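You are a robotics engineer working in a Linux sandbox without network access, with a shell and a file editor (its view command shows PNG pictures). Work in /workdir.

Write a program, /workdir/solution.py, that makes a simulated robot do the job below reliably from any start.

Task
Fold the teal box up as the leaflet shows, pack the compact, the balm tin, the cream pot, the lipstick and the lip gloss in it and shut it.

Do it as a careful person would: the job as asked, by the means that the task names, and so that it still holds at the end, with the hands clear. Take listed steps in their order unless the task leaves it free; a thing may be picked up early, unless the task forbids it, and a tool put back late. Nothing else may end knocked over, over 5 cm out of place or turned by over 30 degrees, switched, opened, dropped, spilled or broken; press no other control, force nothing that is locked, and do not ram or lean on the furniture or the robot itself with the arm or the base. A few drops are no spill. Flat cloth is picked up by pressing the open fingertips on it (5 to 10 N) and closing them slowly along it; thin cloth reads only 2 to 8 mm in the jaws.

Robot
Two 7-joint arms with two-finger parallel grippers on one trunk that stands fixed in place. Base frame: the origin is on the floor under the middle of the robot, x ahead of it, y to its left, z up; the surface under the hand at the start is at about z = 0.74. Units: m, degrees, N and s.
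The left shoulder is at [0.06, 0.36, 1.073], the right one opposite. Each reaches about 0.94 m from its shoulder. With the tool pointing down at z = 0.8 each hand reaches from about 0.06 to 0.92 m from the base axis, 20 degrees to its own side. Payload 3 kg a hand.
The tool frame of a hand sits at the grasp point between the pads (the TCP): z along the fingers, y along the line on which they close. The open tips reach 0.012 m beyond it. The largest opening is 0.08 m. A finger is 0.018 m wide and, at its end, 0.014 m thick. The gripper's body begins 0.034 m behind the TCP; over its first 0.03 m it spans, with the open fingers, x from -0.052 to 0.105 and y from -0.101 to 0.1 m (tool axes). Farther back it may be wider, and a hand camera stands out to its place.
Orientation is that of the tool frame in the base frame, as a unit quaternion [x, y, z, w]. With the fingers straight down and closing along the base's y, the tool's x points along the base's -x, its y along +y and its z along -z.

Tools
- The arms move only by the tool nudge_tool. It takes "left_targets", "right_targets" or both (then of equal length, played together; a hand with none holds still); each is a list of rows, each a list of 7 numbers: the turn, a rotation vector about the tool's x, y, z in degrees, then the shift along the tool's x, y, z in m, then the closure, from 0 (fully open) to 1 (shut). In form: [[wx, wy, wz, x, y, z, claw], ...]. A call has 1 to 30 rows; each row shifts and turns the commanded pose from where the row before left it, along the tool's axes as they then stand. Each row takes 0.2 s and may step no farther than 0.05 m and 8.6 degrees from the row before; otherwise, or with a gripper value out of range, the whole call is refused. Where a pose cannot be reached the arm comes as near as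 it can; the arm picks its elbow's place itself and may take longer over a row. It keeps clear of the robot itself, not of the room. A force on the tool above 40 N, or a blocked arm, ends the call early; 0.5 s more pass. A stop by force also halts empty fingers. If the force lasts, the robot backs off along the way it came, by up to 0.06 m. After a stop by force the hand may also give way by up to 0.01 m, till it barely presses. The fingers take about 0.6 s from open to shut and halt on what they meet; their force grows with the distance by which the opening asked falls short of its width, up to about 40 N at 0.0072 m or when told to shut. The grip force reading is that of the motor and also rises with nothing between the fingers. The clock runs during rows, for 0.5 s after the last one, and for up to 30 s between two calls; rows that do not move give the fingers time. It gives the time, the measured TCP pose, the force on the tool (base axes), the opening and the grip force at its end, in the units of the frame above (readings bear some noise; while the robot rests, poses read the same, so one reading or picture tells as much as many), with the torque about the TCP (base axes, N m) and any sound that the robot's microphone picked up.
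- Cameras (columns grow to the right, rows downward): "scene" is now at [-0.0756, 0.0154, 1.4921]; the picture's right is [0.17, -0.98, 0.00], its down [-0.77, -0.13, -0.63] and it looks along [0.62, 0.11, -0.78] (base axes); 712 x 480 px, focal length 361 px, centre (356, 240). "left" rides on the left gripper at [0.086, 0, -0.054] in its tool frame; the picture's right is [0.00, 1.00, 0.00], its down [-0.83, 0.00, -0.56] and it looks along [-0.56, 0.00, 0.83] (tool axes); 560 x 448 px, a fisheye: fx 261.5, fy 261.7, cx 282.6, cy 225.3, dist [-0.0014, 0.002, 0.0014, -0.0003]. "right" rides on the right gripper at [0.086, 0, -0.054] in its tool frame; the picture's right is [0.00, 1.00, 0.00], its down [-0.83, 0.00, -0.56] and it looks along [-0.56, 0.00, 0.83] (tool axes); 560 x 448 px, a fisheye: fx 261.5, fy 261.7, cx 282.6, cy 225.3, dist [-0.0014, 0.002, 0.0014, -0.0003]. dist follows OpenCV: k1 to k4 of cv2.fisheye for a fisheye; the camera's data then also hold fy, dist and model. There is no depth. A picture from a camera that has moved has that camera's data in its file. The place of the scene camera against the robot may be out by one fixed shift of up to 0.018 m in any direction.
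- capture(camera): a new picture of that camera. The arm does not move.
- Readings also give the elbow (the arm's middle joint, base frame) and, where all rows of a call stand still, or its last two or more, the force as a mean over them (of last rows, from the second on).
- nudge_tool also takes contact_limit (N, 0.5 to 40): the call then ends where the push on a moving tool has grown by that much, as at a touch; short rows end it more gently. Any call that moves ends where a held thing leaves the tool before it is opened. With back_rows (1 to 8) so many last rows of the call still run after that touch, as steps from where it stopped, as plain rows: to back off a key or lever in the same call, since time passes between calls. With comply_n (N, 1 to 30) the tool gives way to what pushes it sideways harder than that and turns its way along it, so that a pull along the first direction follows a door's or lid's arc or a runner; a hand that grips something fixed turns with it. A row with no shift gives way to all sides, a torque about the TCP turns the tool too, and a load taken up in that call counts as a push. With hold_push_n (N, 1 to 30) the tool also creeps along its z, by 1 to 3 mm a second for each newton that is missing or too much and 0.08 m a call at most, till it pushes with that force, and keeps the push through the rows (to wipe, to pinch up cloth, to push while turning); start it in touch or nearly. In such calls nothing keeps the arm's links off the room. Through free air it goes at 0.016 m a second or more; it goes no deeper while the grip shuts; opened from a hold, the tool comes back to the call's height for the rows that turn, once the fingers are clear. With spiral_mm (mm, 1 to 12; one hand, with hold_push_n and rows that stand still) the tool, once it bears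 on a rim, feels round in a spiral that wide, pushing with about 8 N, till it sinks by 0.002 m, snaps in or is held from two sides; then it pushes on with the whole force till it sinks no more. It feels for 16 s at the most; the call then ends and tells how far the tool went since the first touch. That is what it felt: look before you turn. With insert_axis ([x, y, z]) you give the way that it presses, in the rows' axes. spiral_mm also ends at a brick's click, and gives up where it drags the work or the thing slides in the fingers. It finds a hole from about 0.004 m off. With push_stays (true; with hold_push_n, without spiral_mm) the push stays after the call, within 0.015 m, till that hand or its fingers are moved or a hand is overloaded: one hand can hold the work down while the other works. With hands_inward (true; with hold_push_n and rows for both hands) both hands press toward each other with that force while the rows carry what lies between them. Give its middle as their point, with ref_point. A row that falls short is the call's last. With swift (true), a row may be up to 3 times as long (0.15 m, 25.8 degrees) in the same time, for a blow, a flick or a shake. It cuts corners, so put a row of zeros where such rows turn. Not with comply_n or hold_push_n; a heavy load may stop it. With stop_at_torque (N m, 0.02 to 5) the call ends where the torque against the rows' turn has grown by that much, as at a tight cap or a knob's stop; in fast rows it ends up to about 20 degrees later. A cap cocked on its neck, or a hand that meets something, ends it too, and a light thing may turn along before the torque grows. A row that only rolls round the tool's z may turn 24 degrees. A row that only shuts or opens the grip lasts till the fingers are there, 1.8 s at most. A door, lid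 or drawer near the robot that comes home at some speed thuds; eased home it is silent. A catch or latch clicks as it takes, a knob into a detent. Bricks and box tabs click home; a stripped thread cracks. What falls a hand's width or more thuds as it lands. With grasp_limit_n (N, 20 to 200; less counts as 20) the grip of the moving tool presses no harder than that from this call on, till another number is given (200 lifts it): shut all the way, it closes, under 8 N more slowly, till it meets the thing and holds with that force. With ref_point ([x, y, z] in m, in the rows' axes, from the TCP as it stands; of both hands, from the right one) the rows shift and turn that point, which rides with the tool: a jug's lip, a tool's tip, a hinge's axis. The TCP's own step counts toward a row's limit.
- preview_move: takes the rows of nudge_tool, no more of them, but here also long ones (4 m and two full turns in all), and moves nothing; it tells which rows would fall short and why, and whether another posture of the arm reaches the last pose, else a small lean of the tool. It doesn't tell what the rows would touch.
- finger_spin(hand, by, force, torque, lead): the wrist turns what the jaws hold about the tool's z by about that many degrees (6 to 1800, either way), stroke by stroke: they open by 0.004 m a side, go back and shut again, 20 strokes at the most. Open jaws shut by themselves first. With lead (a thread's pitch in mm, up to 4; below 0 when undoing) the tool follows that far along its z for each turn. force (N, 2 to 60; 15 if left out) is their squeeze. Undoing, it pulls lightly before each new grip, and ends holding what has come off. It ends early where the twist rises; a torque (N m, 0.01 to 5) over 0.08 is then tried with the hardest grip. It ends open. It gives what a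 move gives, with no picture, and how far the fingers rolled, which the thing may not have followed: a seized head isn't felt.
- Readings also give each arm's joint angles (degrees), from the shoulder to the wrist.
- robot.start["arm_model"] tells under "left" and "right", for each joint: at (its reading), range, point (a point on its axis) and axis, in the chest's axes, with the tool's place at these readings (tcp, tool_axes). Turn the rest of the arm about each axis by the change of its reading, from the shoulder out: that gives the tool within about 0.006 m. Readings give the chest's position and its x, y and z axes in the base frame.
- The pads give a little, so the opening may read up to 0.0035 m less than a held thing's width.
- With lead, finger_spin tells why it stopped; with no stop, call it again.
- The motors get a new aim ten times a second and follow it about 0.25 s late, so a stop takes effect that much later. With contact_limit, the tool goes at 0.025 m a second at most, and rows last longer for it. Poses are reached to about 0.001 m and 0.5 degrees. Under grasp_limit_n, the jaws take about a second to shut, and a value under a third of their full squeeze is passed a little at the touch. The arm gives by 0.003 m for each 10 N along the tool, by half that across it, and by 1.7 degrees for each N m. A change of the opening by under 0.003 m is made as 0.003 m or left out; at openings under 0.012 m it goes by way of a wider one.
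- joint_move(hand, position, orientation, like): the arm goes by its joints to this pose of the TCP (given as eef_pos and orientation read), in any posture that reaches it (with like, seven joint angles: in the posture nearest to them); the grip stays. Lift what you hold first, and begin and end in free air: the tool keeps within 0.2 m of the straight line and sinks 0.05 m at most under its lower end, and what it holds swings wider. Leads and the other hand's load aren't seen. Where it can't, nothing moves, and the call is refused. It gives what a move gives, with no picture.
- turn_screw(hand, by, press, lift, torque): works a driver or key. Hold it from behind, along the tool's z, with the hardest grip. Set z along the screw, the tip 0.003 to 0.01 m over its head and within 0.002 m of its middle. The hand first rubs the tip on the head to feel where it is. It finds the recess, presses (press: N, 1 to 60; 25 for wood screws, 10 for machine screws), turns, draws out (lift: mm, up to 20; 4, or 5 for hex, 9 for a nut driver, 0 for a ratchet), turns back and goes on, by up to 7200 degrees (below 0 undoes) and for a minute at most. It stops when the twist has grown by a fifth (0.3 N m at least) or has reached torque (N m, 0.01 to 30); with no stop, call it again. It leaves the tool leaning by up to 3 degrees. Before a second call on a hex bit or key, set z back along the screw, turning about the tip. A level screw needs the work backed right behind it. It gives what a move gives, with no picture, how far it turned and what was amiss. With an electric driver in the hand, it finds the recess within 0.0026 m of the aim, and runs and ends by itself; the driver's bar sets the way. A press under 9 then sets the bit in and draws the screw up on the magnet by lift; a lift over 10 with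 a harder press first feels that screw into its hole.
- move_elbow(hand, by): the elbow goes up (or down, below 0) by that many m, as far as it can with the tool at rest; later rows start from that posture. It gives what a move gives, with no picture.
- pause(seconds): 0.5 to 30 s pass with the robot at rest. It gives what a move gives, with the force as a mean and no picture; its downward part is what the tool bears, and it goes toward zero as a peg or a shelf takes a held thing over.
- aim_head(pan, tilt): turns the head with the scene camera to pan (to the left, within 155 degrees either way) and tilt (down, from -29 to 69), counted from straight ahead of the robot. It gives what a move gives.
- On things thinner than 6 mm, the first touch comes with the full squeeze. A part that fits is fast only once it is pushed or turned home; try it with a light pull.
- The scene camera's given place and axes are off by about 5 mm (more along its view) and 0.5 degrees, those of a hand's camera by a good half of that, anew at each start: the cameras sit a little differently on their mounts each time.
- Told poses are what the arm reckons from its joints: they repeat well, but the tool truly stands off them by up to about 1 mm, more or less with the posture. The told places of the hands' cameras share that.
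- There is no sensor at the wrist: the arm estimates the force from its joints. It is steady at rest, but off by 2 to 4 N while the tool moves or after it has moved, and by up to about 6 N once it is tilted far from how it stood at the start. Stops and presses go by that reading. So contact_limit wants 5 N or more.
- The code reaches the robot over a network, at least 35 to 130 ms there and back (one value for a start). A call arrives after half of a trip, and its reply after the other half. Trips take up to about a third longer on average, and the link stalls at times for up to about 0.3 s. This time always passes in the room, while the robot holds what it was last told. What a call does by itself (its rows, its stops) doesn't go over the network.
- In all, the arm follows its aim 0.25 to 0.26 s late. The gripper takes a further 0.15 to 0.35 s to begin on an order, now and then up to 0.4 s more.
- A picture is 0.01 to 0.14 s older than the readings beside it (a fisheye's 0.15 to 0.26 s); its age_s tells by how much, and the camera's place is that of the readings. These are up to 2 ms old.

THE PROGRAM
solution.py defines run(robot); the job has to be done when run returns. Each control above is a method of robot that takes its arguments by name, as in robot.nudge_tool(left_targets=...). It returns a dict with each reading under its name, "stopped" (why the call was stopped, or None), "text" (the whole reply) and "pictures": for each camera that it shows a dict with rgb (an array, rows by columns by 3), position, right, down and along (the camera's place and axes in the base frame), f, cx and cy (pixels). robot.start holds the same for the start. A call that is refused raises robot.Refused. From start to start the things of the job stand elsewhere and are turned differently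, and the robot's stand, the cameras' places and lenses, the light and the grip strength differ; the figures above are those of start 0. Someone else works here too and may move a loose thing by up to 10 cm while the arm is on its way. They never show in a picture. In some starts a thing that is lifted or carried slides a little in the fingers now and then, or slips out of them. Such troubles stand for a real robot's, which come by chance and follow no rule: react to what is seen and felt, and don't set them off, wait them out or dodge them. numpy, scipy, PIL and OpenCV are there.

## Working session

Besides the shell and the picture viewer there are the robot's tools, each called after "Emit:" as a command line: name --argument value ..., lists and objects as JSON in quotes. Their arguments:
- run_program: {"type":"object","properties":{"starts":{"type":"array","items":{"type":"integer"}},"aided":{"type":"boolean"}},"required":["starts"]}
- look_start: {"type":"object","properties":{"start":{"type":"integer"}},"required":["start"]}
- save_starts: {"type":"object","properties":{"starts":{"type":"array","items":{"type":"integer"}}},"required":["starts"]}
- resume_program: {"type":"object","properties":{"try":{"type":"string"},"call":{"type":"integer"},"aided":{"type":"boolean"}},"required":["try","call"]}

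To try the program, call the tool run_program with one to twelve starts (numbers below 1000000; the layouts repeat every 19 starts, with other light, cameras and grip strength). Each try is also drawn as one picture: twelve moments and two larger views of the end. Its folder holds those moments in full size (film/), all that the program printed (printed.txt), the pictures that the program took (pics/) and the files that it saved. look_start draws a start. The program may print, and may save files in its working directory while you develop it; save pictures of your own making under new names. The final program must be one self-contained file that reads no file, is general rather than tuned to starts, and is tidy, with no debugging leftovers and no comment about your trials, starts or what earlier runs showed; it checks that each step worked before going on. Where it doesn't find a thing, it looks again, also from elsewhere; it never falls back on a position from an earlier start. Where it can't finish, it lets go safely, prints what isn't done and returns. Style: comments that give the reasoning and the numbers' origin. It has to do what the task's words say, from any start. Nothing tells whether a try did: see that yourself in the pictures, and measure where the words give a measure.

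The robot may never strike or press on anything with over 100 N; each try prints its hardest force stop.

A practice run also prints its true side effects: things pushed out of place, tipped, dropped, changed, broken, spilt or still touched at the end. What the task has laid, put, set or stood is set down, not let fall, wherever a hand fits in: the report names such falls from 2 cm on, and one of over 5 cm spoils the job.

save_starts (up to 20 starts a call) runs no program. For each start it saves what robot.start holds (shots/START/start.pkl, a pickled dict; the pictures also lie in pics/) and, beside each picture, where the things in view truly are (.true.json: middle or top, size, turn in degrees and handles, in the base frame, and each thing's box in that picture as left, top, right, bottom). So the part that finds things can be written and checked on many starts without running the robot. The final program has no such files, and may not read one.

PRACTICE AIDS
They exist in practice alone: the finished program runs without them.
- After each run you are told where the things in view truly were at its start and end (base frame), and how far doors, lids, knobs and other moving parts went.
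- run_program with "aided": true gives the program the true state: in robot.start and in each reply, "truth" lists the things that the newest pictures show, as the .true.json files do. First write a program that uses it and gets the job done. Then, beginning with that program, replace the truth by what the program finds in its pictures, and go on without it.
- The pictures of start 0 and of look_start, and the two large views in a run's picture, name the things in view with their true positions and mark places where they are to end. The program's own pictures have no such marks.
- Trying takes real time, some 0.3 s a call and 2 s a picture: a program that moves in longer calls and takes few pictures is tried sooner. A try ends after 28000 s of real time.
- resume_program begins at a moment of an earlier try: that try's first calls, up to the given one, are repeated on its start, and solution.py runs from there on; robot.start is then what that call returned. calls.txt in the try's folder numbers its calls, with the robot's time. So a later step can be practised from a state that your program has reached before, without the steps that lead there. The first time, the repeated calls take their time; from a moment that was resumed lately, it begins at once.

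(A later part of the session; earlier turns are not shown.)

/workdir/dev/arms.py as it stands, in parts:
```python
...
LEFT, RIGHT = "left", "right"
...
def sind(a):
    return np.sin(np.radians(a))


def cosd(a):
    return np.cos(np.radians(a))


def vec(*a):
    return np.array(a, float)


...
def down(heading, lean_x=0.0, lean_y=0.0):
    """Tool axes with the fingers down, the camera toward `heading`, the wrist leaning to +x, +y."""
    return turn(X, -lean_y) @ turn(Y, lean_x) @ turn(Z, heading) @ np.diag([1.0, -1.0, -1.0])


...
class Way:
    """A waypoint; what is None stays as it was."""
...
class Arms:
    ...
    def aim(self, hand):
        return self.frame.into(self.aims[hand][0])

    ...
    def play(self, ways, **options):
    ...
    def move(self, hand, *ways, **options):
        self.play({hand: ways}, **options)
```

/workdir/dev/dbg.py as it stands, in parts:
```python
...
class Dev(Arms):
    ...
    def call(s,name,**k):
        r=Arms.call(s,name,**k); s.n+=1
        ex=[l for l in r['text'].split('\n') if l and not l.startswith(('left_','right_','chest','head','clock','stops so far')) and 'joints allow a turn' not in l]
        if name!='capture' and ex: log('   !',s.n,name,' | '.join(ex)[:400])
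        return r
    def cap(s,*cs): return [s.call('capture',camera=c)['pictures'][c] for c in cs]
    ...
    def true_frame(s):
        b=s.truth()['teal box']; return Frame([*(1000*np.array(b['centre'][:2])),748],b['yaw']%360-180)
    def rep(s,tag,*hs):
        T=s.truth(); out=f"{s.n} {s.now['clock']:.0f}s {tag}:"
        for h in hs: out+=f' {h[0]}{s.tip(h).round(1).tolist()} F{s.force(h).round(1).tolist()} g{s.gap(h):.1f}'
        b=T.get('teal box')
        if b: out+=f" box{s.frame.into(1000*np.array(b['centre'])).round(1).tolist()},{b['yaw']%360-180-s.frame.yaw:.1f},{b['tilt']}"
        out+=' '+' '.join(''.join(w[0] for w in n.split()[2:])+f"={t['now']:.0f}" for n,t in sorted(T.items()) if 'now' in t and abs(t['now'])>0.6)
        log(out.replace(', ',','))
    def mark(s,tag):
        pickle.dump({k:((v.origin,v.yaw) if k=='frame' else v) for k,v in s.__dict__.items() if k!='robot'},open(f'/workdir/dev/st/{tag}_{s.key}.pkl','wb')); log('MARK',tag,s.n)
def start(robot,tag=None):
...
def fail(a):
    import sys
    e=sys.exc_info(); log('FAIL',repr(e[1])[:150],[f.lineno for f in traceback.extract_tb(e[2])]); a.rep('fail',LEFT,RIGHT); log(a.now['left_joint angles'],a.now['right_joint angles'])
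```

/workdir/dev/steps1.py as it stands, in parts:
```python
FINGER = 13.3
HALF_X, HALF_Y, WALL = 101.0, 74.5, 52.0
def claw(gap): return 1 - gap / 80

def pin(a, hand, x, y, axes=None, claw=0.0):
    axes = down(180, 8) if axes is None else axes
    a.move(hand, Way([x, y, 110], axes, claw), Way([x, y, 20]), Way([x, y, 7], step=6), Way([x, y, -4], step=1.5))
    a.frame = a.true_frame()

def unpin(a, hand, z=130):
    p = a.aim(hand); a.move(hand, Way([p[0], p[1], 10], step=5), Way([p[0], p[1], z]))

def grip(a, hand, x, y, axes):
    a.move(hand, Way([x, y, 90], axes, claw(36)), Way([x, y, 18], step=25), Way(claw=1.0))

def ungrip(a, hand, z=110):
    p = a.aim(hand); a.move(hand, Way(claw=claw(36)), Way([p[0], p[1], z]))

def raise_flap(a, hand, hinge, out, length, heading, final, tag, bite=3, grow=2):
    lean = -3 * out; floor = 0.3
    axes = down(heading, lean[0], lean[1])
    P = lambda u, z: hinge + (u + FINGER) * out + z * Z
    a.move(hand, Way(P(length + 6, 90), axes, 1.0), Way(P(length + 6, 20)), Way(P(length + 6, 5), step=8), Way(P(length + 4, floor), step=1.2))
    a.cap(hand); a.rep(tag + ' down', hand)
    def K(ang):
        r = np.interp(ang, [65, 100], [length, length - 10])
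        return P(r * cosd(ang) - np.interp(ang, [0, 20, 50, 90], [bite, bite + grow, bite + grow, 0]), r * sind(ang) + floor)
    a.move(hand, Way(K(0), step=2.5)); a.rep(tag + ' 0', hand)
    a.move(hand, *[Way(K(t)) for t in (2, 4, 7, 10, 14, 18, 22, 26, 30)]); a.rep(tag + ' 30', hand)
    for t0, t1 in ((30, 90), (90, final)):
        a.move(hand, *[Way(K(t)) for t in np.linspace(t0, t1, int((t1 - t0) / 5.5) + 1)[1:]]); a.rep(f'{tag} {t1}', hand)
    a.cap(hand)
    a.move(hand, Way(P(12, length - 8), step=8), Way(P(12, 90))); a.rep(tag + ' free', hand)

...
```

View /workdir/runs/017_start9/film.png

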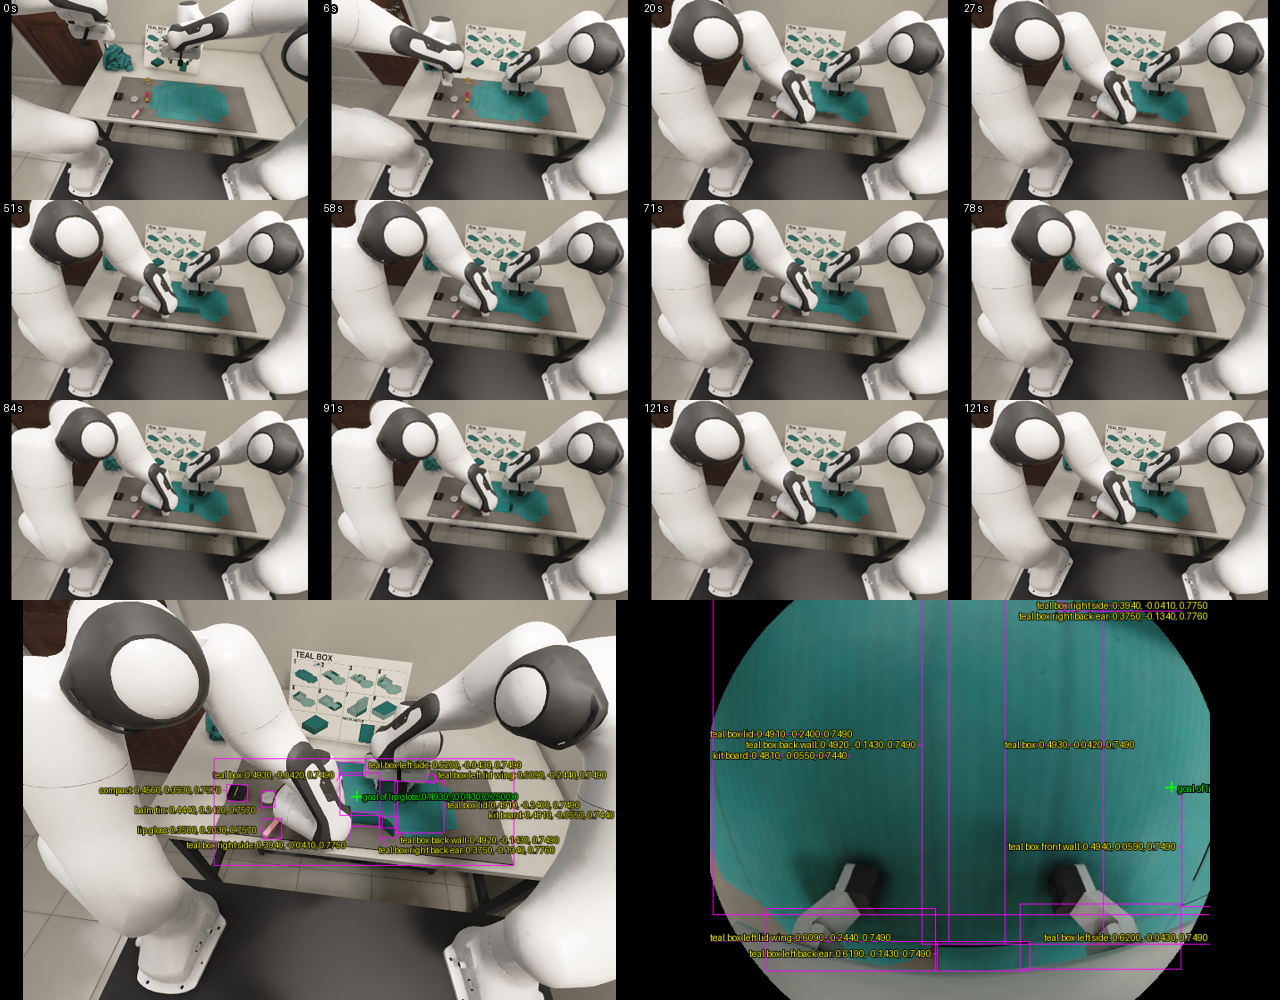

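```bash
cd /workdir; cat > dev/crop.py <<'E'
import sys
from PIL import Image
# usage: crop.py cols scale x0,y0,x1,y1 files...
cols,sc=int(sys.argv[1]),float(sys.argv[2]); b=tuple(map(int,sys.argv[3].split(',')))
ims=[Image.open(f).convert('RGB').crop(b).resize((int((b[2]-b[0])*sc),int((b[3]-b[1])*sc)),Image.BICUBIC) for f in sys.argv[4:]]
w,h=ims[0].size; W=Image.new('RGB',(w*cols,h*((len(ims)+cols-1)//cols)))
for i,im in enumerate(ims): W.paste(im,(w*(i%cols),h*(i//cols)))
W.save('/workdir/m.png')
E
python3 dev/crop.py 3 2.5 270,130,450,270 runs/017_start9/film/0[789]*
```

```text
(no output)
```

View /workdir/m.png

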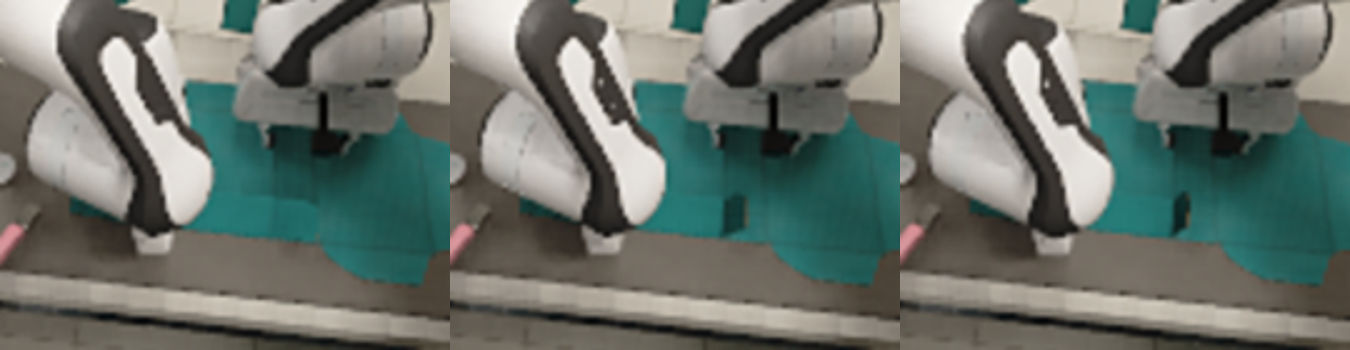

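```bash
cd /workdir
cat > dev/x.py <<'E'

def run(robot):
    a = start(robot)
    try:
        a.frame = a.true_frame()
        a.move(RIGHT, Way([0, -330, 150], down(180)))
        pin(a, LEFT, -30, -145, down(90,0,15),1.0); a.rep('pin', LEFT)
        raise_flap(a, RIGHT, vec(0, -269, 0), -Y, 43, 180, 100, 'tuck')
        a.frame = a.true_frame(); h=RIGHT
        def K(t,dz=0):
            r=np.interp(t,[60,100],[43,33])
            return vec(0,-269,0.9+dz)+vec(0,-cosd(t)*r,sind(t)*33)+vec(0,-sind(t),-cosd(t))*0.85-FINGER*Y
        a.move(h,Way([0,-330,90],down(180,0,-3)),Way([0,-330,28]),Way(K(50)))
        for t,hold,dz in ((150,0,0),(150,0,0),(150,15,0),(150,0,0),(170,0,0),(178,0,0),(178,0,0),(178,0,0),(178,15,0),(178,0,0),(180,0,-4),(180,0,-4),(180,10,-4)):
            a.move(h,*[Way(K(u)) for u in np.linspace(55,t-10,12)],*[Way(K(u)) for u in np.linspace(t-10,t,5)],Way(K(t,dz),step=1.5))
            if hold: a.call('pause',seconds=hold)
            a.rep(f'to {t} {hold}',h)
            a.move(h,*[Way(K(u)) for u in np.linspace(t,55,10)]); a.rep('  rest')
        a.call('pause',seconds=20); a.rep('later')
    except Exception: fail(a)
E
cat dev/arms.py dev/dbg.py dev/steps1.py dev/x.py > solution.py
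```

```text
(no output)
```

Emit:
run_program --starts '[9]' --aided true

```text
start 9: the program ran to its end; ended at 33 s after 15 calls; force stops 1, the hardest at 45 N; side effects: flat box lid is still touched; flat box flap is still touched; picture: runs/018_start9/film.png
truly, at the start (base frame, m): teal box middle [0.488, -0.044, 0.749], turned -180.0 degrees; compact middle [0.456, 0.353, 0.757], turned 180.0 degrees; teal box inside top [0.488, -0.045, 0.75], turned -180.0 degrees; balm tin middle [0.444, 0.242, 0.757], turned -58.0 degrees; cream pot middle [0.616, 0.184, 0.76], turned -85.0 degrees; lipstick middle [0.471, 0.163, 0.758], turned 9.0 degrees; lip gloss middle [0.35, 0.203, 0.757], turned -26.0 degrees; teal box left side middle [0.615, -0.044, 0.749], turned to 0.0 degrees (shut 90.0, open 0.0); teal box left front ear middle [0.615, 0.058, 0.749], turned to -0.0 degrees (shut 90.0, open 0.0); kit board middle [0.48, -0.055, 0.744], turned -90.0 degrees; teal box front wall middle [0.488, 0.057, 0.749], turned to -0.0 degrees (shut 90.0, open 0.0); teal box wall top middle [0.488, 0.085, 0.749], turned to -0.0 degrees (shut 90.0, open 0.0); teal box left back ear middle [0.615, -0.144, 0.749], turned to 0.0 degrees (shut 90.0, open 0.0); teal box back wall middle [0.488, -0.144, 0.749], turned to -0.0 degrees (shut 90.0, open 0.0); teal box inner wall middle [0.488, 0.113, 0.749], turned to -0.0 degrees (shut 90.0, open 0.0); teal box right side middle [0.361, -0.044, 0.749], turned to 0.0 degrees (shut 90.0, open 0.0)
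truly, at the end (base frame, m): teal box middle [0.49, -0.029, 0.749], turned -179.0 degrees; compact middle [0.456, 0.353, 0.757], turned 180.0 degrees; teal box inside top [0.49, -0.03, 0.75], turned -179.0 degrees; balm tin middle [0.444, 0.242, 0.757], turned -58.0 degrees; cream pot middle [0.616, 0.184, 0.76], turned -85.0 degrees; lipstick middle [0.471, 0.167, 0.758], turned 3.0 degrees; lip gloss middle [0.35, 0.203, 0.757], turned -26.0 degrees; teal box lid flap middle [0.493, -0.288, 0.769], turned to 116.4 degrees (shut 90.0, open 0.0); teal box lid middle [0.492, -0.227, 0.749], turned to 0.0 degrees (shut 90.0, open 0.0); teal box back wall middle [0.491, -0.13, 0.749], turned to -0.0 degrees (shut 90.0, open 0.0); teal box right lid wing middle [0.374, -0.231, 0.749], turned to 0.3 degrees (shut 90.0, open 0.0); teal box right back ear middle [0.364, -0.13, 0.749], turned to 0.0 degrees (shut 90.0, open 0.0); kit board middle [0.48, -0.055, 0.744], turned -90.0 degrees; teal box left lid wing middle [0.61, -0.229, 0.749], turned to 0.1 degrees (shut 90.0, open 0.0); teal box left back ear middle [0.617, -0.127, 0.749], turned to 0.0 degrees (shut 90.0, open 0.0); teal box right side middle [0.362, -0.03, 0.749], turned to 0.0 degrees (shut 90.0, open 0.0)
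truly, parts that move: teal box left side turns from 90 (shut) to 0 (open) degrees: 0 at the start, 0 to 0 on the way, 0 at the end; teal box left front ear turns from 90 (shut) to 0 (open) degrees: -0 at the start, -0 to -0 on the way, -0 at the end; teal box front wall turns from 90 (shut) to 0 (open) degrees: -0 at the start, -0 to -0 on the way, -0 at the end; teal box wall top turns from 90 (shut) to 0 (open) degrees: -0 at the start, -0 to -0 on the way, -0 at the end; teal box left back ear turns from 90 (shut) to 0 (open) degrees: 0 at the start, 0 to 0 on the way, 0 at the end; teal box back wall turns from 90 (shut) to 0 (open) degrees: -0 at the start, -0.1 to -0 on the way, -0 at the end; teal box inner wall turns from 90 (shut) to 0 (open) degrees: -0 at the start, -0 to -0 on the way, -0 at the end; teal box right side turns from 90 (shut) to 0 (open) degrees: 0 at the start, 0 to 0 on the way, 0 at the end
```

```bash
cd /workdir; tail -n 50 runs/018*/log.txt | sed 's/g0.0 box[^ ]*//'
```

```text
2 9s pin: l[-30.1,-145.7,4.4] F[-4.4,4.4,17.9]  
4 11s tuck down: r[-0.3,-329.6,0.8] F[0.5,-0.5,1.1]  
5 13s tuck 0: r[-1.0,-326.3,1.1] F[-1.1,-9.1,2.8]  
6 15s tuck 30: r[-0.7,-319.2,23.3] F[-0.5,-12.6,5.2]  lf=31
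7 18s tuck 90: r[-0.7,-282.9,36.3] F[0.9,-2.7,1.3]  lf=90
8 18s tuck 100: r[-0.4,-278.9,34.0] F[-0.3,-9.2,4.1]  lf=96
10 20s tuck free: r[0.0,-294.8,90.5] F[-1.7,-0.1,0.7]  lf=47
12 26s to 150 0: r[2.4,-261.3,27.1] F[-2.2,-27.7,14.7]  lf=126
13 28s   rest: box[1.0,1.0,1.0],0.0,0 lf=67
14 32s to 150 0: r[2.5,-261.1,26.9] F[-2.9,-33.3,13.3]  lf=127
   ! 15 nudge_tool stopped in row 1 (right hand): the force on the tool passed its limit at 45 N (the readings are from after the stop) (hand on the other arm); the commanded pose is now the measured one
FAIL Halted('stopped in row 1 (right hand): the force on the tool passed its limit at 45 N (the readings are from after the stop) (hand on the other arm);  [222, 123, 120]
15 33s fail: l[-28.2,-142.2,5.9] F[-0.4,-0.5,0.8] g0.0 r[4.2,-255.3,27.8] F[0.3,-1.6,0.1] g9.7 box[2.0,13.0,1.0],1.0,0 l=1 lf=126
[31.5, 47.5, 20.9, 107.3, -6.8, 12.9, -38.0] [3.8, 18.3, 5.3, 147.4, 29.0, 14.3, -19.0]
```

```bash
cd /workdir; sed -i 's/pin(a, LEFT, -30, -145/pin(a, LEFT, -82, -140/; s/vec(0, -269, 0)/vec(58, -269, 0)/; s/vec(0,-269,0.9+dz)/vec(58,-269,0.9+dz)/; s/\[0,-330,/[58,-330,/g' dev/x.py; cat dev/arms.py dev/dbg.py dev/steps1.py dev/x.py > solution.py
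```

```text
(no output)
```

Emit:
run_program --starts '[9]' --aided true

```text
start 9: the program ran to its end; ended at 174 s after 41 calls; force stops 0; side effects: flat box lid is still touched; picture: runs/019_start9/film.png
truly, at the start (base frame, m): teal box middle [0.488, -0.044, 0.749], turned -180.0 degrees; compact middle [0.456, 0.353, 0.757], turned 180.0 degrees; teal box inside top [0.488, -0.045, 0.75], turned -180.0 degrees; balm tin middle [0.444, 0.242, 0.757], turned -58.0 degrees; cream pot middle [0.616, 0.184, 0.76], turned -85.0 degrees; lipstick middle [0.471, 0.163, 0.758], turned 9.0 degrees; lip gloss middle [0.35, 0.203, 0.757], turned -26.0 degrees; teal box left side middle [0.615, -0.044, 0.749], turned to 0.0 degrees (shut 90.0, open 0.0); teal box left front ear middle [0.615, 0.058, 0.749], turned to -0.0 degrees (shut 90.0, open 0.0); kit board middle [0.48, -0.055, 0.744], turned -90.0 degrees; teal box front wall middle [0.488, 0.057, 0.749], turned to -0.0 degrees (shut 90.0, open 0.0); teal box wall top middle [0.488, 0.085, 0.749], turned to -0.0 degrees (shut 90.0, open 0.0); teal box left back ear middle [0.615, -0.144, 0.749], turned to 0.0 degrees (shut 90.0, open 0.0); teal box back wall middle [0.488, -0.144, 0.749], turned to -0.0 degrees (shut 90.0, open 0.0); teal box inner wall middle [0.488, 0.113, 0.749], turned to -0.0 degrees (shut 90.0, open 0.0); teal box right side middle [0.361, -0.044, 0.749], turned to 0.0 degrees (shut 90.0, open 0.0)
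truly, at the end (base frame, m): teal box middle [0.487, -0.043, 0.749], turned -179.0 degrees; compact middle [0.456, 0.353, 0.757], turned 180.0 degrees; teal box inside top [0.487, -0.044, 0.75], turned -179.0 degrees; balm tin middle [0.444, 0.242, 0.757], turned -58.0 degrees; cream pot middle [0.616, 0.184, 0.76], turned -85.0 degrees; lipstick middle [0.471, 0.163, 0.758], turned 9.0 degrees; lip gloss middle [0.35, 0.203, 0.757], turned -26.0 degrees; teal box right back ear middle [0.363, -0.146, 0.749], turned to -0.0 degrees (shut 90.0, open 0.0); teal box lid flap middle [0.493, -0.306, 0.77], turned to 103.7 degrees (shut 90.0, open 0.0); teal box right lid wing middle [0.374, -0.247, 0.749], turned to 0.3 degrees (shut 90.0, open 0.0); teal box back wall middle [0.49, -0.144, 0.749], turned to -0.0 degrees (shut 90.0, open 0.0); teal box lid middle [0.492, -0.241, 0.749], turned to 0.1 degrees (shut 90.0, open 0.0); teal box left lid wing middle [0.61, -0.242, 0.749], turned to 0.1 degrees (shut 90.0, open 0.0); teal box right side middle [0.36, -0.046, 0.749], turned to 0.0 degrees (shut 90.0, open 0.0); kit board middle [0.48, -0.055, 0.744], turned -90.0 degrees; teal box left back ear middle [0.616, -0.14, 0.749], turned to -0.0 degrees (shut 90.0, open 0.0)
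truly, parts that move: teal box left side turns from 90 (shut) to 0 (open) degrees: 0 at the start, 0 to 0 on the way, 0 at the end; teal box left front ear turns from 90 (shut) to 0 (open) degrees: -0 at the start, -0 to -0 on the way, -0 at the end; teal box front wall turns from 90 (shut) to 0 (open) degrees: -0 at the start, -0 to -0 on the way, -0 at the end; teal box wall top turns from 90 (shut) to 0 (open) degrees: -0 at the start, -0 to -0 on the way, -0 at the end; teal box left back ear turns from 90 (shut) to 0 (open) degrees: 0 at the start, 0 to 0 on the way, -0 at the end; teal box back wall turns from 90 (shut) to 0 (open) degrees: -0 at the start, -0.1 to -0 on the way, -0 at the end; teal box inner wall turns from 90 (shut) to 0 (open) degrees: -0 at the start, -0 to -0 on the way, -0 at the end; teal box right side turns from 90 (shut) to 0 (open) degrees: 0 at the start, 0 to 0 on the way, 0 at the end
```

```bash
cd /workdir; tail -n 50 runs/019*/log.txt | sed 's/g0.0 box[^ ]*//'
```

```text
2 9s pin: l[-82.0,-140.6,4.4] F[-4.3,4.5,18.4]  
4 11s tuck down: r[58.1,-329.8,1.0] F[-0.7,-1.2,1.2]  
5 13s tuck 0: r[58.9,-325.0,0.7] F[2.9,-7.0,1.0]  
6 15s tuck 30: r[59.8,-317.8,23.1] F[4.2,-6.6,1.3]  lf=30
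7 18s tuck 90: r[57.7,-283.1,36.5] F[1.3,-3.1,0.1]  lf=87
8 18s tuck 100: r[58.0,-277.4,33.7] F[0.2,-3.2,1.9]  lf=95
10 20s tuck free: r[57.2,-294.7,89.8] F[-1.5,-0.3,0.9]  lf=47
12 26s to 150 0: r[57.6,-254.6,18.9] F[0.2,-0.8,2.4]  lf=147
13 28s   rest: box[1.0,-0.0,1.0],0.0,0 lf=76
14 33s to 150 0: r[57.9,-254.5,18.8] F[1.2,-0.7,1.7]  lf=147
15 35s   rest: box[1.0,-0.0,1.0],0.0,0 lf=81
17 55s to 150 15: r[57.9,-254.7,19.0] F[0.9,-1.4,2.0]  lf=147
18 58s   rest: box[1.0,-0.0,1.0],0.0,0 lf=88
19 62s to 150 0: r[57.5,-254.8,18.6] F[-0.0,-1.9,2.4]  lf=148
20 64s   rest: box[1.0,-0.0,1.0],0.0,0 lf=88
21 69s to 170 0: r[57.9,-250.3,7.7] F[0.2,-0.2,0.6]  lf=168
22 71s   rest: box[1.0,-0.0,1.0],0.0,0 lf=94
23 75s to 178 0: r[57.6,-249.7,4.9] F[-2.8,-0.5,8.0]  lf=172
24 78s   rest: box[1.0,-0.0,1.0],0.0,0 lf=99
25 82s to 178 0: r[57.5,-249.6,5.1] F[-0.5,0.6,8.4]  lf=172
26 85s   rest: box[1.0,-0.0,1.0],0.0,0 lf=101
27 89s to 178 0: r[57.6,-249.8,5.4] F[-0.4,-1.2,6.0]  lf=172
28 92s   rest: box[1.0,-0.0,1.0],0.0,0 lf=102
30 111s to 178 15: r[57.9,-249.7,5.1] F[-0.0,-2.2,5.7]  lf=172
31 114s   rest: box[1.0,-0.0,1.0],0.0,0 lf=104
32 118s to 178 0: r[57.6,-249.7,5.0] F[-2.4,0.7,8.0]  lf=172
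33 121s   rest: box[1.0,-0.0,1.0],0.0,0 lf=104
34 125s to 180 0: r[57.8,-249.6,4.6] F[-5.4,-1.1,17.9]  lf=172
35 128s   rest: box[1.0,-0.0,1.0],0.0,0 lf=104
36 132s to 180 0: r[57.6,-249.8,4.6] F[-5.2,-1.7,18.9]  lf=172
37 135s   rest: box[1.0,-0.0,1.0],0.0,0 lf=104
39 150s to 180 10: r[58.1,-249.5,4.6] F[-4.2,-1.1,17.7]  lf=172
40 153s   rest: box[1.0,-0.0,1.0],0.0,0 lf=104
41 174s later: box[1.0,-0.0,1.0],0.0,0 lf=104
```

```bash
cd /workdir
python3 - <<'E'
s=open('dev/steps1.py').read()
s=s[:s.index('def raise_flap')]+'''
def lift_edge(a, hand, hinge, out, length, heading, top, tag, bite=3, grow=1, shrink=0):
    lean = -3 * out; floor = 0.3
    axes = down(heading, lean[0], lean[1])
    P = lambda u, z: hinge + (u + FINGER) * out + z * Z
    a.move(hand, Way(P(length + 6, 90), axes, 1.0), Way(P(length + 6, 20)), Way(P(length + 6, 5), step=8), Way(P(length + 4, floor), step=1.2))
    a.cap(hand)
    K = lambda t: P((length - shrink * t / top) * cosd(t) - np.interp(t, [0, 20], [bite, bite + grow]), (length - shrink * t / top) * sind(t) + floor)
    a.move(hand, Way(K(0), step=2.5)); a.rep(tag + ' 0', hand)
    a.move(hand, *[Way(K(t)) for t in (2, 4, 7, 10, 14, 18, 22, 26, 30)]); a.rep(tag + ' 30', hand)
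    a.move(hand, *[Way(K(t)) for t in np.linspace(30, top, 7)[1:]]); a.rep(tag + ' top', hand)
    a.move(hand, Way(P(length + 8, length * sind(top)), step=15)); a.rep(tag + ' lifted')
    a.frame = a.true_frame()

def crease(a, hand, hinge, out, length, final, tag, hold=12):
    P = lambda u, z: hinge + (u + FINGER) * out + z * Z
    def K(t):
        if t < 90: return P(length * cosd(t) - np.interp(t, [60, 90], [2, -0.85]), length * sind(t) - 9)
        return P((length - 10) * cosd(t) + 0.85 * sind(t), 0.9 + (length - 10) * sind(t) - 0.85 * cosd(t))
    a.move(hand, Way(P(length + 8, 5), step=12), *[Way(K(t)) for t in np.linspace(20, final, 20)])
    a.call('pause', seconds=hold); a.rep(tag + ' held', hand)
    a.move(hand, *[Way(K(t)) for t in np.linspace(final, 68, 8)[1:]], Way(K(68) + 50 * Z)); a.rep(tag + ' rest')

def fold_ear(a, hand, sx, sy, final, tag, hold=12, gap=28):
    axes = down(90 if sy > 0 else 270, 0, 10 * sy)
    P = lambda u, v, z=35: vec(sx * (HALF_X + u), sy * (72 + v), z)
    back = FINGER + gap / 2
    mid = 0.85 - gap / 2
    end = 9 + 0.85 / sind(final) + (gap - 0.85) * cosd(final) / sind(final)
    a.move(hand, Way(P(back + 18, 36, 85), axes, claw(gap)), Way(P(back + 18, 36), step=25)); a.cap(hand); a.rep(tag + ' 0', hand)
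    a.move(hand, Way(P(back - 14, 36), step=8), Way(P(mid + 6, 24), step=8), Way(P(mid + 4, 9), step=8)); a.rep(tag + ' 90', hand)
    a.move(hand, Way(P(mid, -5), step=5), Way(P(mid, end), step=5))
    a.call('pause', seconds=hold); a.cap(hand); a.rep(tag + ' held', hand)
    a.move(hand, Way(P(mid + 2, 24), step=8), Way(P(mid + 2, 24, 85))); a.rep(tag + ' rest')
'''
open('dev/steps1.py','w').write(s)
E
cat > dev/x.py <<'E'

def run(robot):
    a = start(robot)
    try:
        a.frame = a.true_frame()
        a.play({LEFT: [Way([-60, 260, 220], down(90))], RIGHT: [Way([30, -112, 150], down(180, 8))]})
        pin(a, RIGHT, 30, -112)
        lift_edge(a, LEFT, vec(-HALF_X, 50, 0), -X, WALL, 90, 70, 'near')
        crease(a, LEFT, vec(-HALF_X, 50, 0), -X, WALL, 150, 'near')
        unpin(a, RIGHT); a.move(RIGHT, Way([100, -200, 160], down(270)))
        grip(a, LEFT, -HALF_X, 0, down(90)); a.rep('grip', LEFT)
        a.move(LEFT, Way(a.aim(LEFT) + [-58, -30, 0.5], step=8)); a.rep('drag', LEFT)
        ungrip(a, LEFT); a.frame = a.true_frame()
        pin(a, LEFT, -30, 112)
        lift_edge(a, RIGHT, vec(HALF_X, -50, 0), X, WALL, 270, 70, 'far')
        crease(a, RIGHT, vec(HALF_X, -50, 0), X, WALL, 150, 'far')
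        fold_ear(a, RIGHT, 1, -1, 142, 'far back')
        fold_ear(a, RIGHT, -1, -1, 142, 'near back')
        unpin(a, LEFT); a.move(LEFT, Way([-100, 160, 130], down(90)))
        grip(a, RIGHT, HALF_X, -45, down(270, 0, -10)); a.frame = a.true_frame(); a.rep('grip', RIGHT)
        fold_ear(a, LEFT, -1, 1, 142, 'near front')
        ungrip(a, RIGHT); a.move(LEFT, Way([-50, 160, 130])); a.move(RIGHT, Way([0, -130, 130], down(180,8))); pin(a, RIGHT, 0, -112)
        fold_ear(a, LEFT, 1, 1, 142, 'far front')
        a.cap('scene'); a.move(LEFT, Way()); a.rep('all'); a.mark('ears')
    except Exception: fail(a)
E
cat dev/arms.py dev/dbg.py dev/steps1.py dev/x.py > solution.py
```

```text
(no output)
```

Emit:
run_program --starts '[2,6]' --aided true

```text
start 2: the program ran to its end; ended at 109 s after 34 calls; force stops 0; side effects: flat box is still touched; flat box inner is still touched; picture: runs/020_start2/film.png
truly, at the start (base frame, m): teal box middle [0.438, -0.194, 0.749], turned -180.0 degrees; compact middle [0.607, 0.061, 0.756], turned -42.0 degrees; teal box inside top [0.438, -0.195, 0.75], turned -180.0 degrees; balm tin middle [0.588, 0.212, 0.757], turned -53.0 degrees; cream pot middle [0.34, 0.065, 0.76], turned 15.0 degrees; lipstick middle [0.398, 0.132, 0.758], turned 103.0 degrees; lip gloss middle [0.261, 0.067, 0.757], turned 90.0 degrees; teal box left side middle [0.565, -0.194, 0.749], turned to 0.0 degrees (shut 90.0, open 0.0); teal box left back ear middle [0.565, -0.294, 0.749], turned to 0.0 degrees (shut 90.0, open 0.0); flat box leaflet middle [0.802, -0.098, 0.873], turned -82.0 degrees; teal box left front ear middle [0.565, -0.092, 0.749], turned to -0.0 degrees (shut 90.0, open 0.0); teal box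 left lid wing middle [0.556, -0.395, 0.749], turned to 0.0 degrees (shut 90.0, open 0.0); teal box back wall middle [0.438, -0.295, 0.749], turned to -0.0 degrees (shut 90.0, open 0.0); kit board middle [0.43, -0.205, 0.744], turned -90.0 degrees; teal box front wall middle [0.438, -0.093, 0.749], turned to -0.0 degrees (shut 90.0, open 0.0); teal box wall top middle [0.438, -0.065, 0.749], turned to 0.0 degrees (shut 90.0, open 0.0)
truly, at the end (base frame, m): teal box middle [0.381, -0.224, 0.749], turned -180.0 degrees; compact middle [0.608, 0.061, 0.756], turned -41.0 degrees; teal box inside top [0.381, -0.225, 0.75], turned -180.0 degrees; balm tin middle [0.588, 0.212, 0.757], turned -53.0 degrees; cream pot middle [0.34, 0.065, 0.76], turned 15.0 degrees; lipstick middle [0.398, 0.132, 0.758], turned 103.0 degrees; lip gloss middle [0.261, 0.067, 0.757], turned 90.0 degrees; teal box front wall middle [0.381, -0.123, 0.749], turned to 0.0 degrees (shut 90.0, open 0.0); teal box wall top middle [0.381, -0.095, 0.749], turned to -0.1 degrees (shut 90.0, open 0.0); teal box inner wall middle [0.381, -0.067, 0.749], turned to 0.1 degrees (shut 90.0, open 0.0); teal box right front ear middle [0.274, -0.123, 0.774], turned to -8.6 degrees (shut 90.0, open 0.0); teal box right back ear middle [0.275, -0.323, 0.774], turned to -8.5 degrees (shut 90.0, open 0.0); teal box back wall middle [0.381, -0.324, 0.749], turned to -0.0 degrees (shut 90.0, open 0.0); kit board middle [0.431, -0.205, 0.744], turned -90.0 degrees; teal box right side middle [0.279, -0.224, 0.775], turned to 87.1 degrees (shut 90.0, open 0.0); teal box left front ear middle [0.489, -0.123, 0.774], turned to -12.4 degrees (shut 90.0, open 0.0)
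truly, parts that move: teal box left side turns from 90 (shut) to 0 (open) degrees: 0 at the start, 0 to 148.5 on the way, 88.5 at the end; teal box left back ear turns from 90 (shut) to 0 (open) degrees: 0 at the start, -26.7 to 0.9 on the way, 0.9 at the end; teal box left front ear turns from 90 (shut) to 0 (open) degrees: -0 at the start, -26.7 to -0 on the way, -12.4 at the end; teal box left lid wing turns from 90 (shut) to 0 (open) degrees: 0 at the start, 0 to 0 on the way, 0 at the end; teal box back wall turns from 90 (shut) to 0 (open) degrees: -0 at the start, -0 to -0 on the way, -0 at the end; teal box front wall turns from 90 (shut) to 0 (open) degrees: -0 at the start, -0 to -0 on the way, 0 at the end; teal box wall top turns from 90 (shut) to 0 (open) degrees: 0 at the start, -0.1 to 0 on the way, -0.1 at the end; teal box lid turns from 90 (shut) to 0 (open) degrees: 0 at the start, 0 to 0 on the way, 0 at the end

start 6: the program ran to its end; ended at 187 s after 63 calls; force stops 0; side effects: flat box is still touched; flat box lid is still touched; picture: runs/020_start6/film.png
truly, at the start (base frame, m): teal box middle [0.638, -0.144, 0.749], turned -180.0 degrees; compact middle [0.734, 0.107, 0.757], turned -66.0 degrees; teal box inside top [0.638, -0.145, 0.75], turned -180.0 degrees; balm tin middle [0.85, 0.175, 0.749], turned -155.0 degrees; cream pot middle [0.644, 0.188, 0.76], turned -36.0 degrees; lipstick middle [0.771, 0.266, 0.758], turned 73.0 degrees; lip gloss middle [0.509, 0.221, 0.757], turned 168.0 degrees; kit board middle [0.63, -0.155, 0.744], turned -90.0 degrees; teal box back wall middle [0.638, -0.244, 0.749], turned to -0.0 degrees (shut 90.0, open 0.0); teal box left side middle [0.765, -0.144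, 0.749], turned to 0.0 degrees (shut 90.0, open 0.0); teal box front wall middle [0.638, -0.043, 0.749], turned to -0.0 degrees (shut 90.0, open 0.0); teal box wall top middle [0.638, -0.014, 0.749], turned to -0.0 degrees (shut 90.0, open 0.0); teal box left back ear middle [0.765, -0.243, 0.749], turned to 0.0 degrees (shut 90.0, open 0.0); teal box right side middle [0.511, -0.144, 0.749], turned to 0.0 degrees (shut 90.0, open 0.0); teal box left front ear middle [0.765, -0.042, 0.749], turned to -0.0 degrees (shut 90.0, open 0.0); teal box inner wall middle [0.638, 0.013, 0.749], turned to -0.0 degrees (shut 90.0, open 0.0)
truly, at the end (base frame, m): teal box middle [0.585, -0.17, 0.749], turned 179.0 degrees; compact middle [0.735, 0.107, 0.757], turned -66.0 degrees; teal box inside top [0.584, -0.171, 0.75], turned 179.0 degrees; balm tin middle [0.85, 0.175, 0.749], turned -155.0 degrees; cream pot middle [0.645, 0.188, 0.76], turned -36.0 degrees; lipstick middle [0.772, 0.266, 0.758], turned 73.0 degrees; lip gloss middle [0.51, 0.221, 0.757], turned 168.0 degrees; teal box back wall middle [0.582, -0.271, 0.749], turned to 0.0 degrees (shut 90.0, open 0.0); teal box left front ear middle [0.688, -0.071, 0.775], turned to 0.7 degrees (shut 90.0, open 0.0); teal box lid middle [0.581, -0.368, 0.749], turned to -0.0 degrees (shut 90.0, open 0.0); teal box left back ear middle [0.685, -0.272, 0.775], turned to -1.6 degrees (shut 90.0, open 0.0); teal box right back ear middle [0.48, -0.268, 0.775], turned to -1.6 degrees (shut 90.0, open 0.0); teal box left side middle [0.686, -0.172, 0.775], turned to 88.3 degrees (shut 90.0, open 0.0); teal box front wall middle [0.587, -0.07, 0.749], turned to -0.0 degrees (shut 90.0, open 0.0); teal box wall top middle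 [0.587, -0.041, 0.749], turned to 0.4 degrees (shut 90.0, open 0.0); kit board middle [0.631, -0.155, 0.744], turned -90.0 degrees
truly, parts that move: teal box back wall turns from 90 (shut) to 0 (open) degrees: -0 at the start, -2 to 0.9 on the way, 0 at the end; teal box left side turns from 90 (shut) to 0 (open) degrees: 0 at the start, 0 to 148.1 on the way, 88.3 at the end; teal box front wall turns from 90 (shut) to 0 (open) degrees: -0 at the start, -5.2 to 0.6 on the way, -0 at the end; teal box wall top turns from 90 (shut) to 0 (open) degrees: -0 at the start, -0.1 to 1.9 on the way, 0.4 at the end; teal box left back ear turns from 90 (shut) to 0 (open) degrees: 0 at the start, -25.4 to 2.5 on the way, -1.6 at the end; teal box right side turns from 90 (shut) to 0 (open) degrees: 0 at the start, 0 to 148.6 on the way, 88.7 at the end; teal box left front ear turns from 90 (shut) to 0 (open) degrees: -0 at the start, -25.4 to 0.7 on the way, 0.7 at the end; teal box inner wall turns from 90 (shut) to 0 (open) degrees: -0 at the start, -0 to 2.1 on the way, 1.3 at the end
```

```bash
cd /workdir; tail -n 50 runs/020*/log.txt
```

```text
==> runs/020_start2/log.txt <==
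5 11s near 0: l[-165.4,49.8,1.0] F[-7.2,2.1,3.4] g0.0 box[0.0,0.0,1.0],0.0,0 
6 14s near 30: l[-157.7,50.3,25.8] F[-6.7,4.4,-0.3] g0.0 box[1.0,0.0,1.0],0.0,0 rs=29
7 15s near top: l[-128.8,50.5,50.2] F[-2.6,3.4,2.6] g0.0 box[1.0,0.0,1.0],0.0,0 rs=72
8 17s near lifted: box[1.0,0.0,1.0],0.0,0 rs=33
10 35s near held: l[-78.5,50.1,24.7] F[-2.0,-0.7,3.7] g0.0 box[1.0,0.0,1.0],0.0,0 rbe=-21 rfe=-21 rs=146
11 37s near rest: box[1.0,0.0,1.0],0.0,0 rbe=-8 rfe=-9 rs=87
14 45s grip: l[-100.2,-0.0,18.2] F[-1.2,0.9,0.8] g1.8 box[0.0,1.0,1.0],0.0,0 rbe=-8 rfe=-9 rs=90
15 47s drag: l[-158.7,-30.0,18.5] F[-1.0,-1.0,-0.5] g1.8 box[-58.0,-29.0,1.0],0.0,0 rbe=-8 rfe=-9 rs=90
20 59s far 0: r[166.0,-50.9,0.9] F[7.1,-2.2,-0.8] g0.0 box[0.0,0.0,1.0],0.0,0 rfe=-9 rs=87
21 61s far 30: r[158.4,-51.3,27.8] F[7.7,-3.7,1.5] g0.0 box[0.0,0.0,1.0],0.0,0 ls=31 rfe=-9 rs=87
22 63s far top: r[129.4,-51.2,51.0] F[4.0,-2.8,2.2] g0.0 box[0.0,0.0,1.0],0.0,0 ls=73 rfe=-9 rs=87
23 64s far lifted: box[0.0,0.0,1.0],0.0,0 ls=34 rfe=-9 rs=87
25 82s far held: r[79.0,-50.5,23.9] F[3.3,-0.6,4.0] g0.0 box[0.0,0.0,1.0],0.0,0 lbe=-27 lfe=-27 ls=148 rfe=-9
26 85s far rest: box[0.0,0.0,1.0],0.0,0 lbe=-12 lfe=-12 ls=88 rfe=-9 rs=87
28 86s far back 0: r[145.7,-108.4,35.2] F[0.0,0.1,0.2] g28.1 box[0.0,-1.0,1.0],0.0,0 lbe=-12 ls=88 rfe=-9 rs=87
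29 89s far back 90: r[91.8,-81.6,35.9] F[0.9,-2.6,2.4] g28.1 box[-1.0,0.0,1.0],0.0,0 lfe=-12 ls=139 rfe=-9
32 104s far back held: r[87.4,-47.1,36.0] F[0.3,-0.1,3.4] g28.1 box[0.0,-1.0,1.0],0.0,0 lbe=-8 lfe=-12 ls=141 rfe=-9
33 107s far back rest: box[0.0,-1.0,1.0],0.0,0 lbe=1 ls=88 rfe=-9 rs=87
   ! 34 nudge_tool right hand out of reach, approached as far as the arm can: row 4 (row 4: joint 4 at its end (1 is at the shoulder); short by 0.005 m and 0.0 degrees)
FAIL Halted('out of reach') [231, 209, 123, 120]
34 109s fail: l[-28.9,111.0,2.5] F[-4.0,3.1,16.4] g79.9 r[-61.9,-103.5,84.6] F[0.8,-0.3,0.0] g28.1 box[0.0,-1.0,1.0],0.0,0 lfe=-12 rbe=-8 rfe=-9 rs=87
[51.0, 34.4, 5.9, 120.6, 6.2, 29.5, 50.5] [-54.2, -44.1, 78.8, 173.8, 81.6, 53.1, -141.5]

==> runs/020_start6/log.txt <==
5 11s near 0: l[-165.6,49.9,0.8] F[-7.4,2.3,3.4] g0.0 box[0.0,1.0,1.0],0.0,0 
6 13s near 30: l[-156.5,51.2,24.9] F[-4.4,1.2,0.3] g0.0 box[4.0,1.0,1.0],-1.0,0 lbe=1 rs=27
7 15s near top: l[-128.3,50.7,50.2] F[-2.6,3.7,2.5] g0.0 box[4.0,1.0,1.0],-1.0,0 lbe=1 rs=70
8 16s near lifted: box[4.0,1.0,1.0],-1.0,0 lbe=1 rs=32
10 34s near held: l[-79.1,49.6,24.1] F[-4.3,-0.2,4.4] g0.0 box[0.0,0.0,1.0],0.0,0 lbe=1 rbe=-27 rfe=-27 rs=149
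11 37s near rest: box[0.0,0.0,1.0],0.0,0 lbe=1 rbe=-12 rfe=-12 rs=88
14 44s grip: l[-100.9,0.1,18.0] F[0.8,-0.8,0.3] g1.8 box[0.0,-1.0,1.0],0.0,0 rbe=-12 rfe=-12 rs=90
15 47s drag: l[-159.2,-30.0,17.9] F[0.2,-0.3,-0.6] g1.8 box[-58.5,-31.0,1.0],0.0,0 lbe=1 rbe=-12 rfe=-12 rs=90
20 59s far 0: r[166.2,-51.3,1.1] F[8.3,-0.3,1.8] g0.0 box[0.0,0.0,1.0],0.0,0 lbe=1 rfe=-12 rs=88
21 61s far 30: r[158.1,-52.3,26.9] F[8.0,-2.4,1.2] g0.0 box[0.0,-1.0,1.0],0.0,0 lbe=1 ls=30 rfe=-12 rs=88
22 63s far top: r[129.1,-51.9,50.9] F[3.8,-4.5,4.8] g0.0 box[0.0,-1.0,1.0],0.0,0 lbe=1 ls=73 rfe=-12 rs=88
23 64s far lifted: box[0.0,-1.0,1.0],0.0,0 lbe=1 ls=34 rfe=-12 rs=88
25 82s far held: r[79.7,-49.9,23.5] F[4.1,-1.1,3.3] g0.0 box[0.0,0.0,1.0],0.0,0 lbe=-25 lfe=-25 ls=148 rfe=-12
26 85s far rest: box[0.0,0.0,1.0],0.0,0 lbe=-11 lfe=-11 ls=88 rfe=-12 rs=88
28 86s far back 0: r[145.7,-107.9,34.6] F[-0.2,1.4,1.0] g28.0 box[0.0,0.0,1.0],0.0,0 lbe=-11 ls=88 rfe=-12 rs=88
29 89s far back 90: r[92.7,-83.9,35.3] F[3.1,-3.4,2.8] g27.6 box[-1.0,1.0,2.0],-1.0,1 bw=-2 lbe=2 lfe=-11 ls=138 rfe=-13
32 103s far back held: r[87.3,-48.6,34.9] F[-0.7,-3.7,3.3] g28.0 box[-1.0,1.0,1.0],0.0,0 lbe=-9 lfe=-13 ls=142 rfe=-13
33 105s far back rest: box[-1.0,1.0,1.0],0.0,0 lbe=1 ls=88 rfe=-13 rs=88
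35 108s near back 0: r[-146.6,-108.0,34.1] F[-0.6,1.0,0.8] g28.0 box[-1.0,1.0,1.0],0.0,0 lfe=-12 rbe=-12 rfe=-13 rs=88
36 110s near back 90: r[-91.8,-81.6,34.6] F[-1.1,-2.1,1.7] g28.0 box[2.9,3.1,1.0],1.0,0 bw=-1 rbe=1 rfe=-13 rs=137
39 125s near back held: r[-88.1,-47.8,34.6] F[-1.5,-1.3,1.2] g28.0 box[3.0,2.1,1.0],1.0,0 lfe=-12 rbe=-7 rfe=-12 rs=140
40 128s near back rest: box[3.0,2.1,1.0],1.0,0 lfe=-12 rbe=1 rfe=-12 rs=89
43 135s grip: r[101.6,-49.3,18.0] F[-0.0,1.4,1.6] g1.8 box[0.0,0.0,1.0],0.0,0 lbe=1 lfe=-12 ls=90 rfe=-12
45 137s near front 0: l[-146.3,107.9,34.7] F[0.2,-0.4,0.4] g28.0 box[1.0,0.0,1.0],0.0,0 lbe=1 lfe=-12 ls=90 rfe=-12 rs=88
46 139s near front 90: l[-93.0,84.2,35.5] F[-5.6,8.9,3.1] g27.3 box[4.1,-6.9,3.0],1.0,1 bw=1 fw=-5 iw=2 lbe=1 ls=92 rfe=7 rs=135 wt=2
49 154s near front held: l[-86.9,48.4,35.5] F[1.4,1.7,3.2] g28.0 box[-0.9,-3.0,1.0],1.0,0 iw=1 lbe=1 ls=90 rfe=-4 rs=141
50 156s near front rest: box[0.0,0.0,1.0],0.0,0 iw=1 lbe=1 ls=90 rfe=1 rs=89
56 167s far front 0: l[146.7,107.5,36.2] F[0.9,-0.5,0.8] g28.0 box[1.0,0.0,1.0],0.0,0 lbe=1 lfe=-12 ls=88 rbe=-2
57 169s far front 90: l[92.6,82.7,36.5] F[3.7,2.8,2.4] g27.6 box[1.0,0.0,1.0],0.0,0 lbe=-3 ls=139 rbe=-2
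60 184s far front held: l[87.8,48.1,36.0] F[0.2,0.5,3.1] g28.0 box[1.0,0.0,1.0],0.0,0 lbe=-5 lfe=-5 ls=140 rbe=-2
61 186s far front rest: box[1.0,0.0,1.0],0.0,0 lbe=-2 lfe=1 ls=88 rbe=-2
63 187s all: box[2.0,0.0,1.0],0.0,0 lbe=-2 lfe=1 ls=88 rbe=-2
MARK ears 63
```

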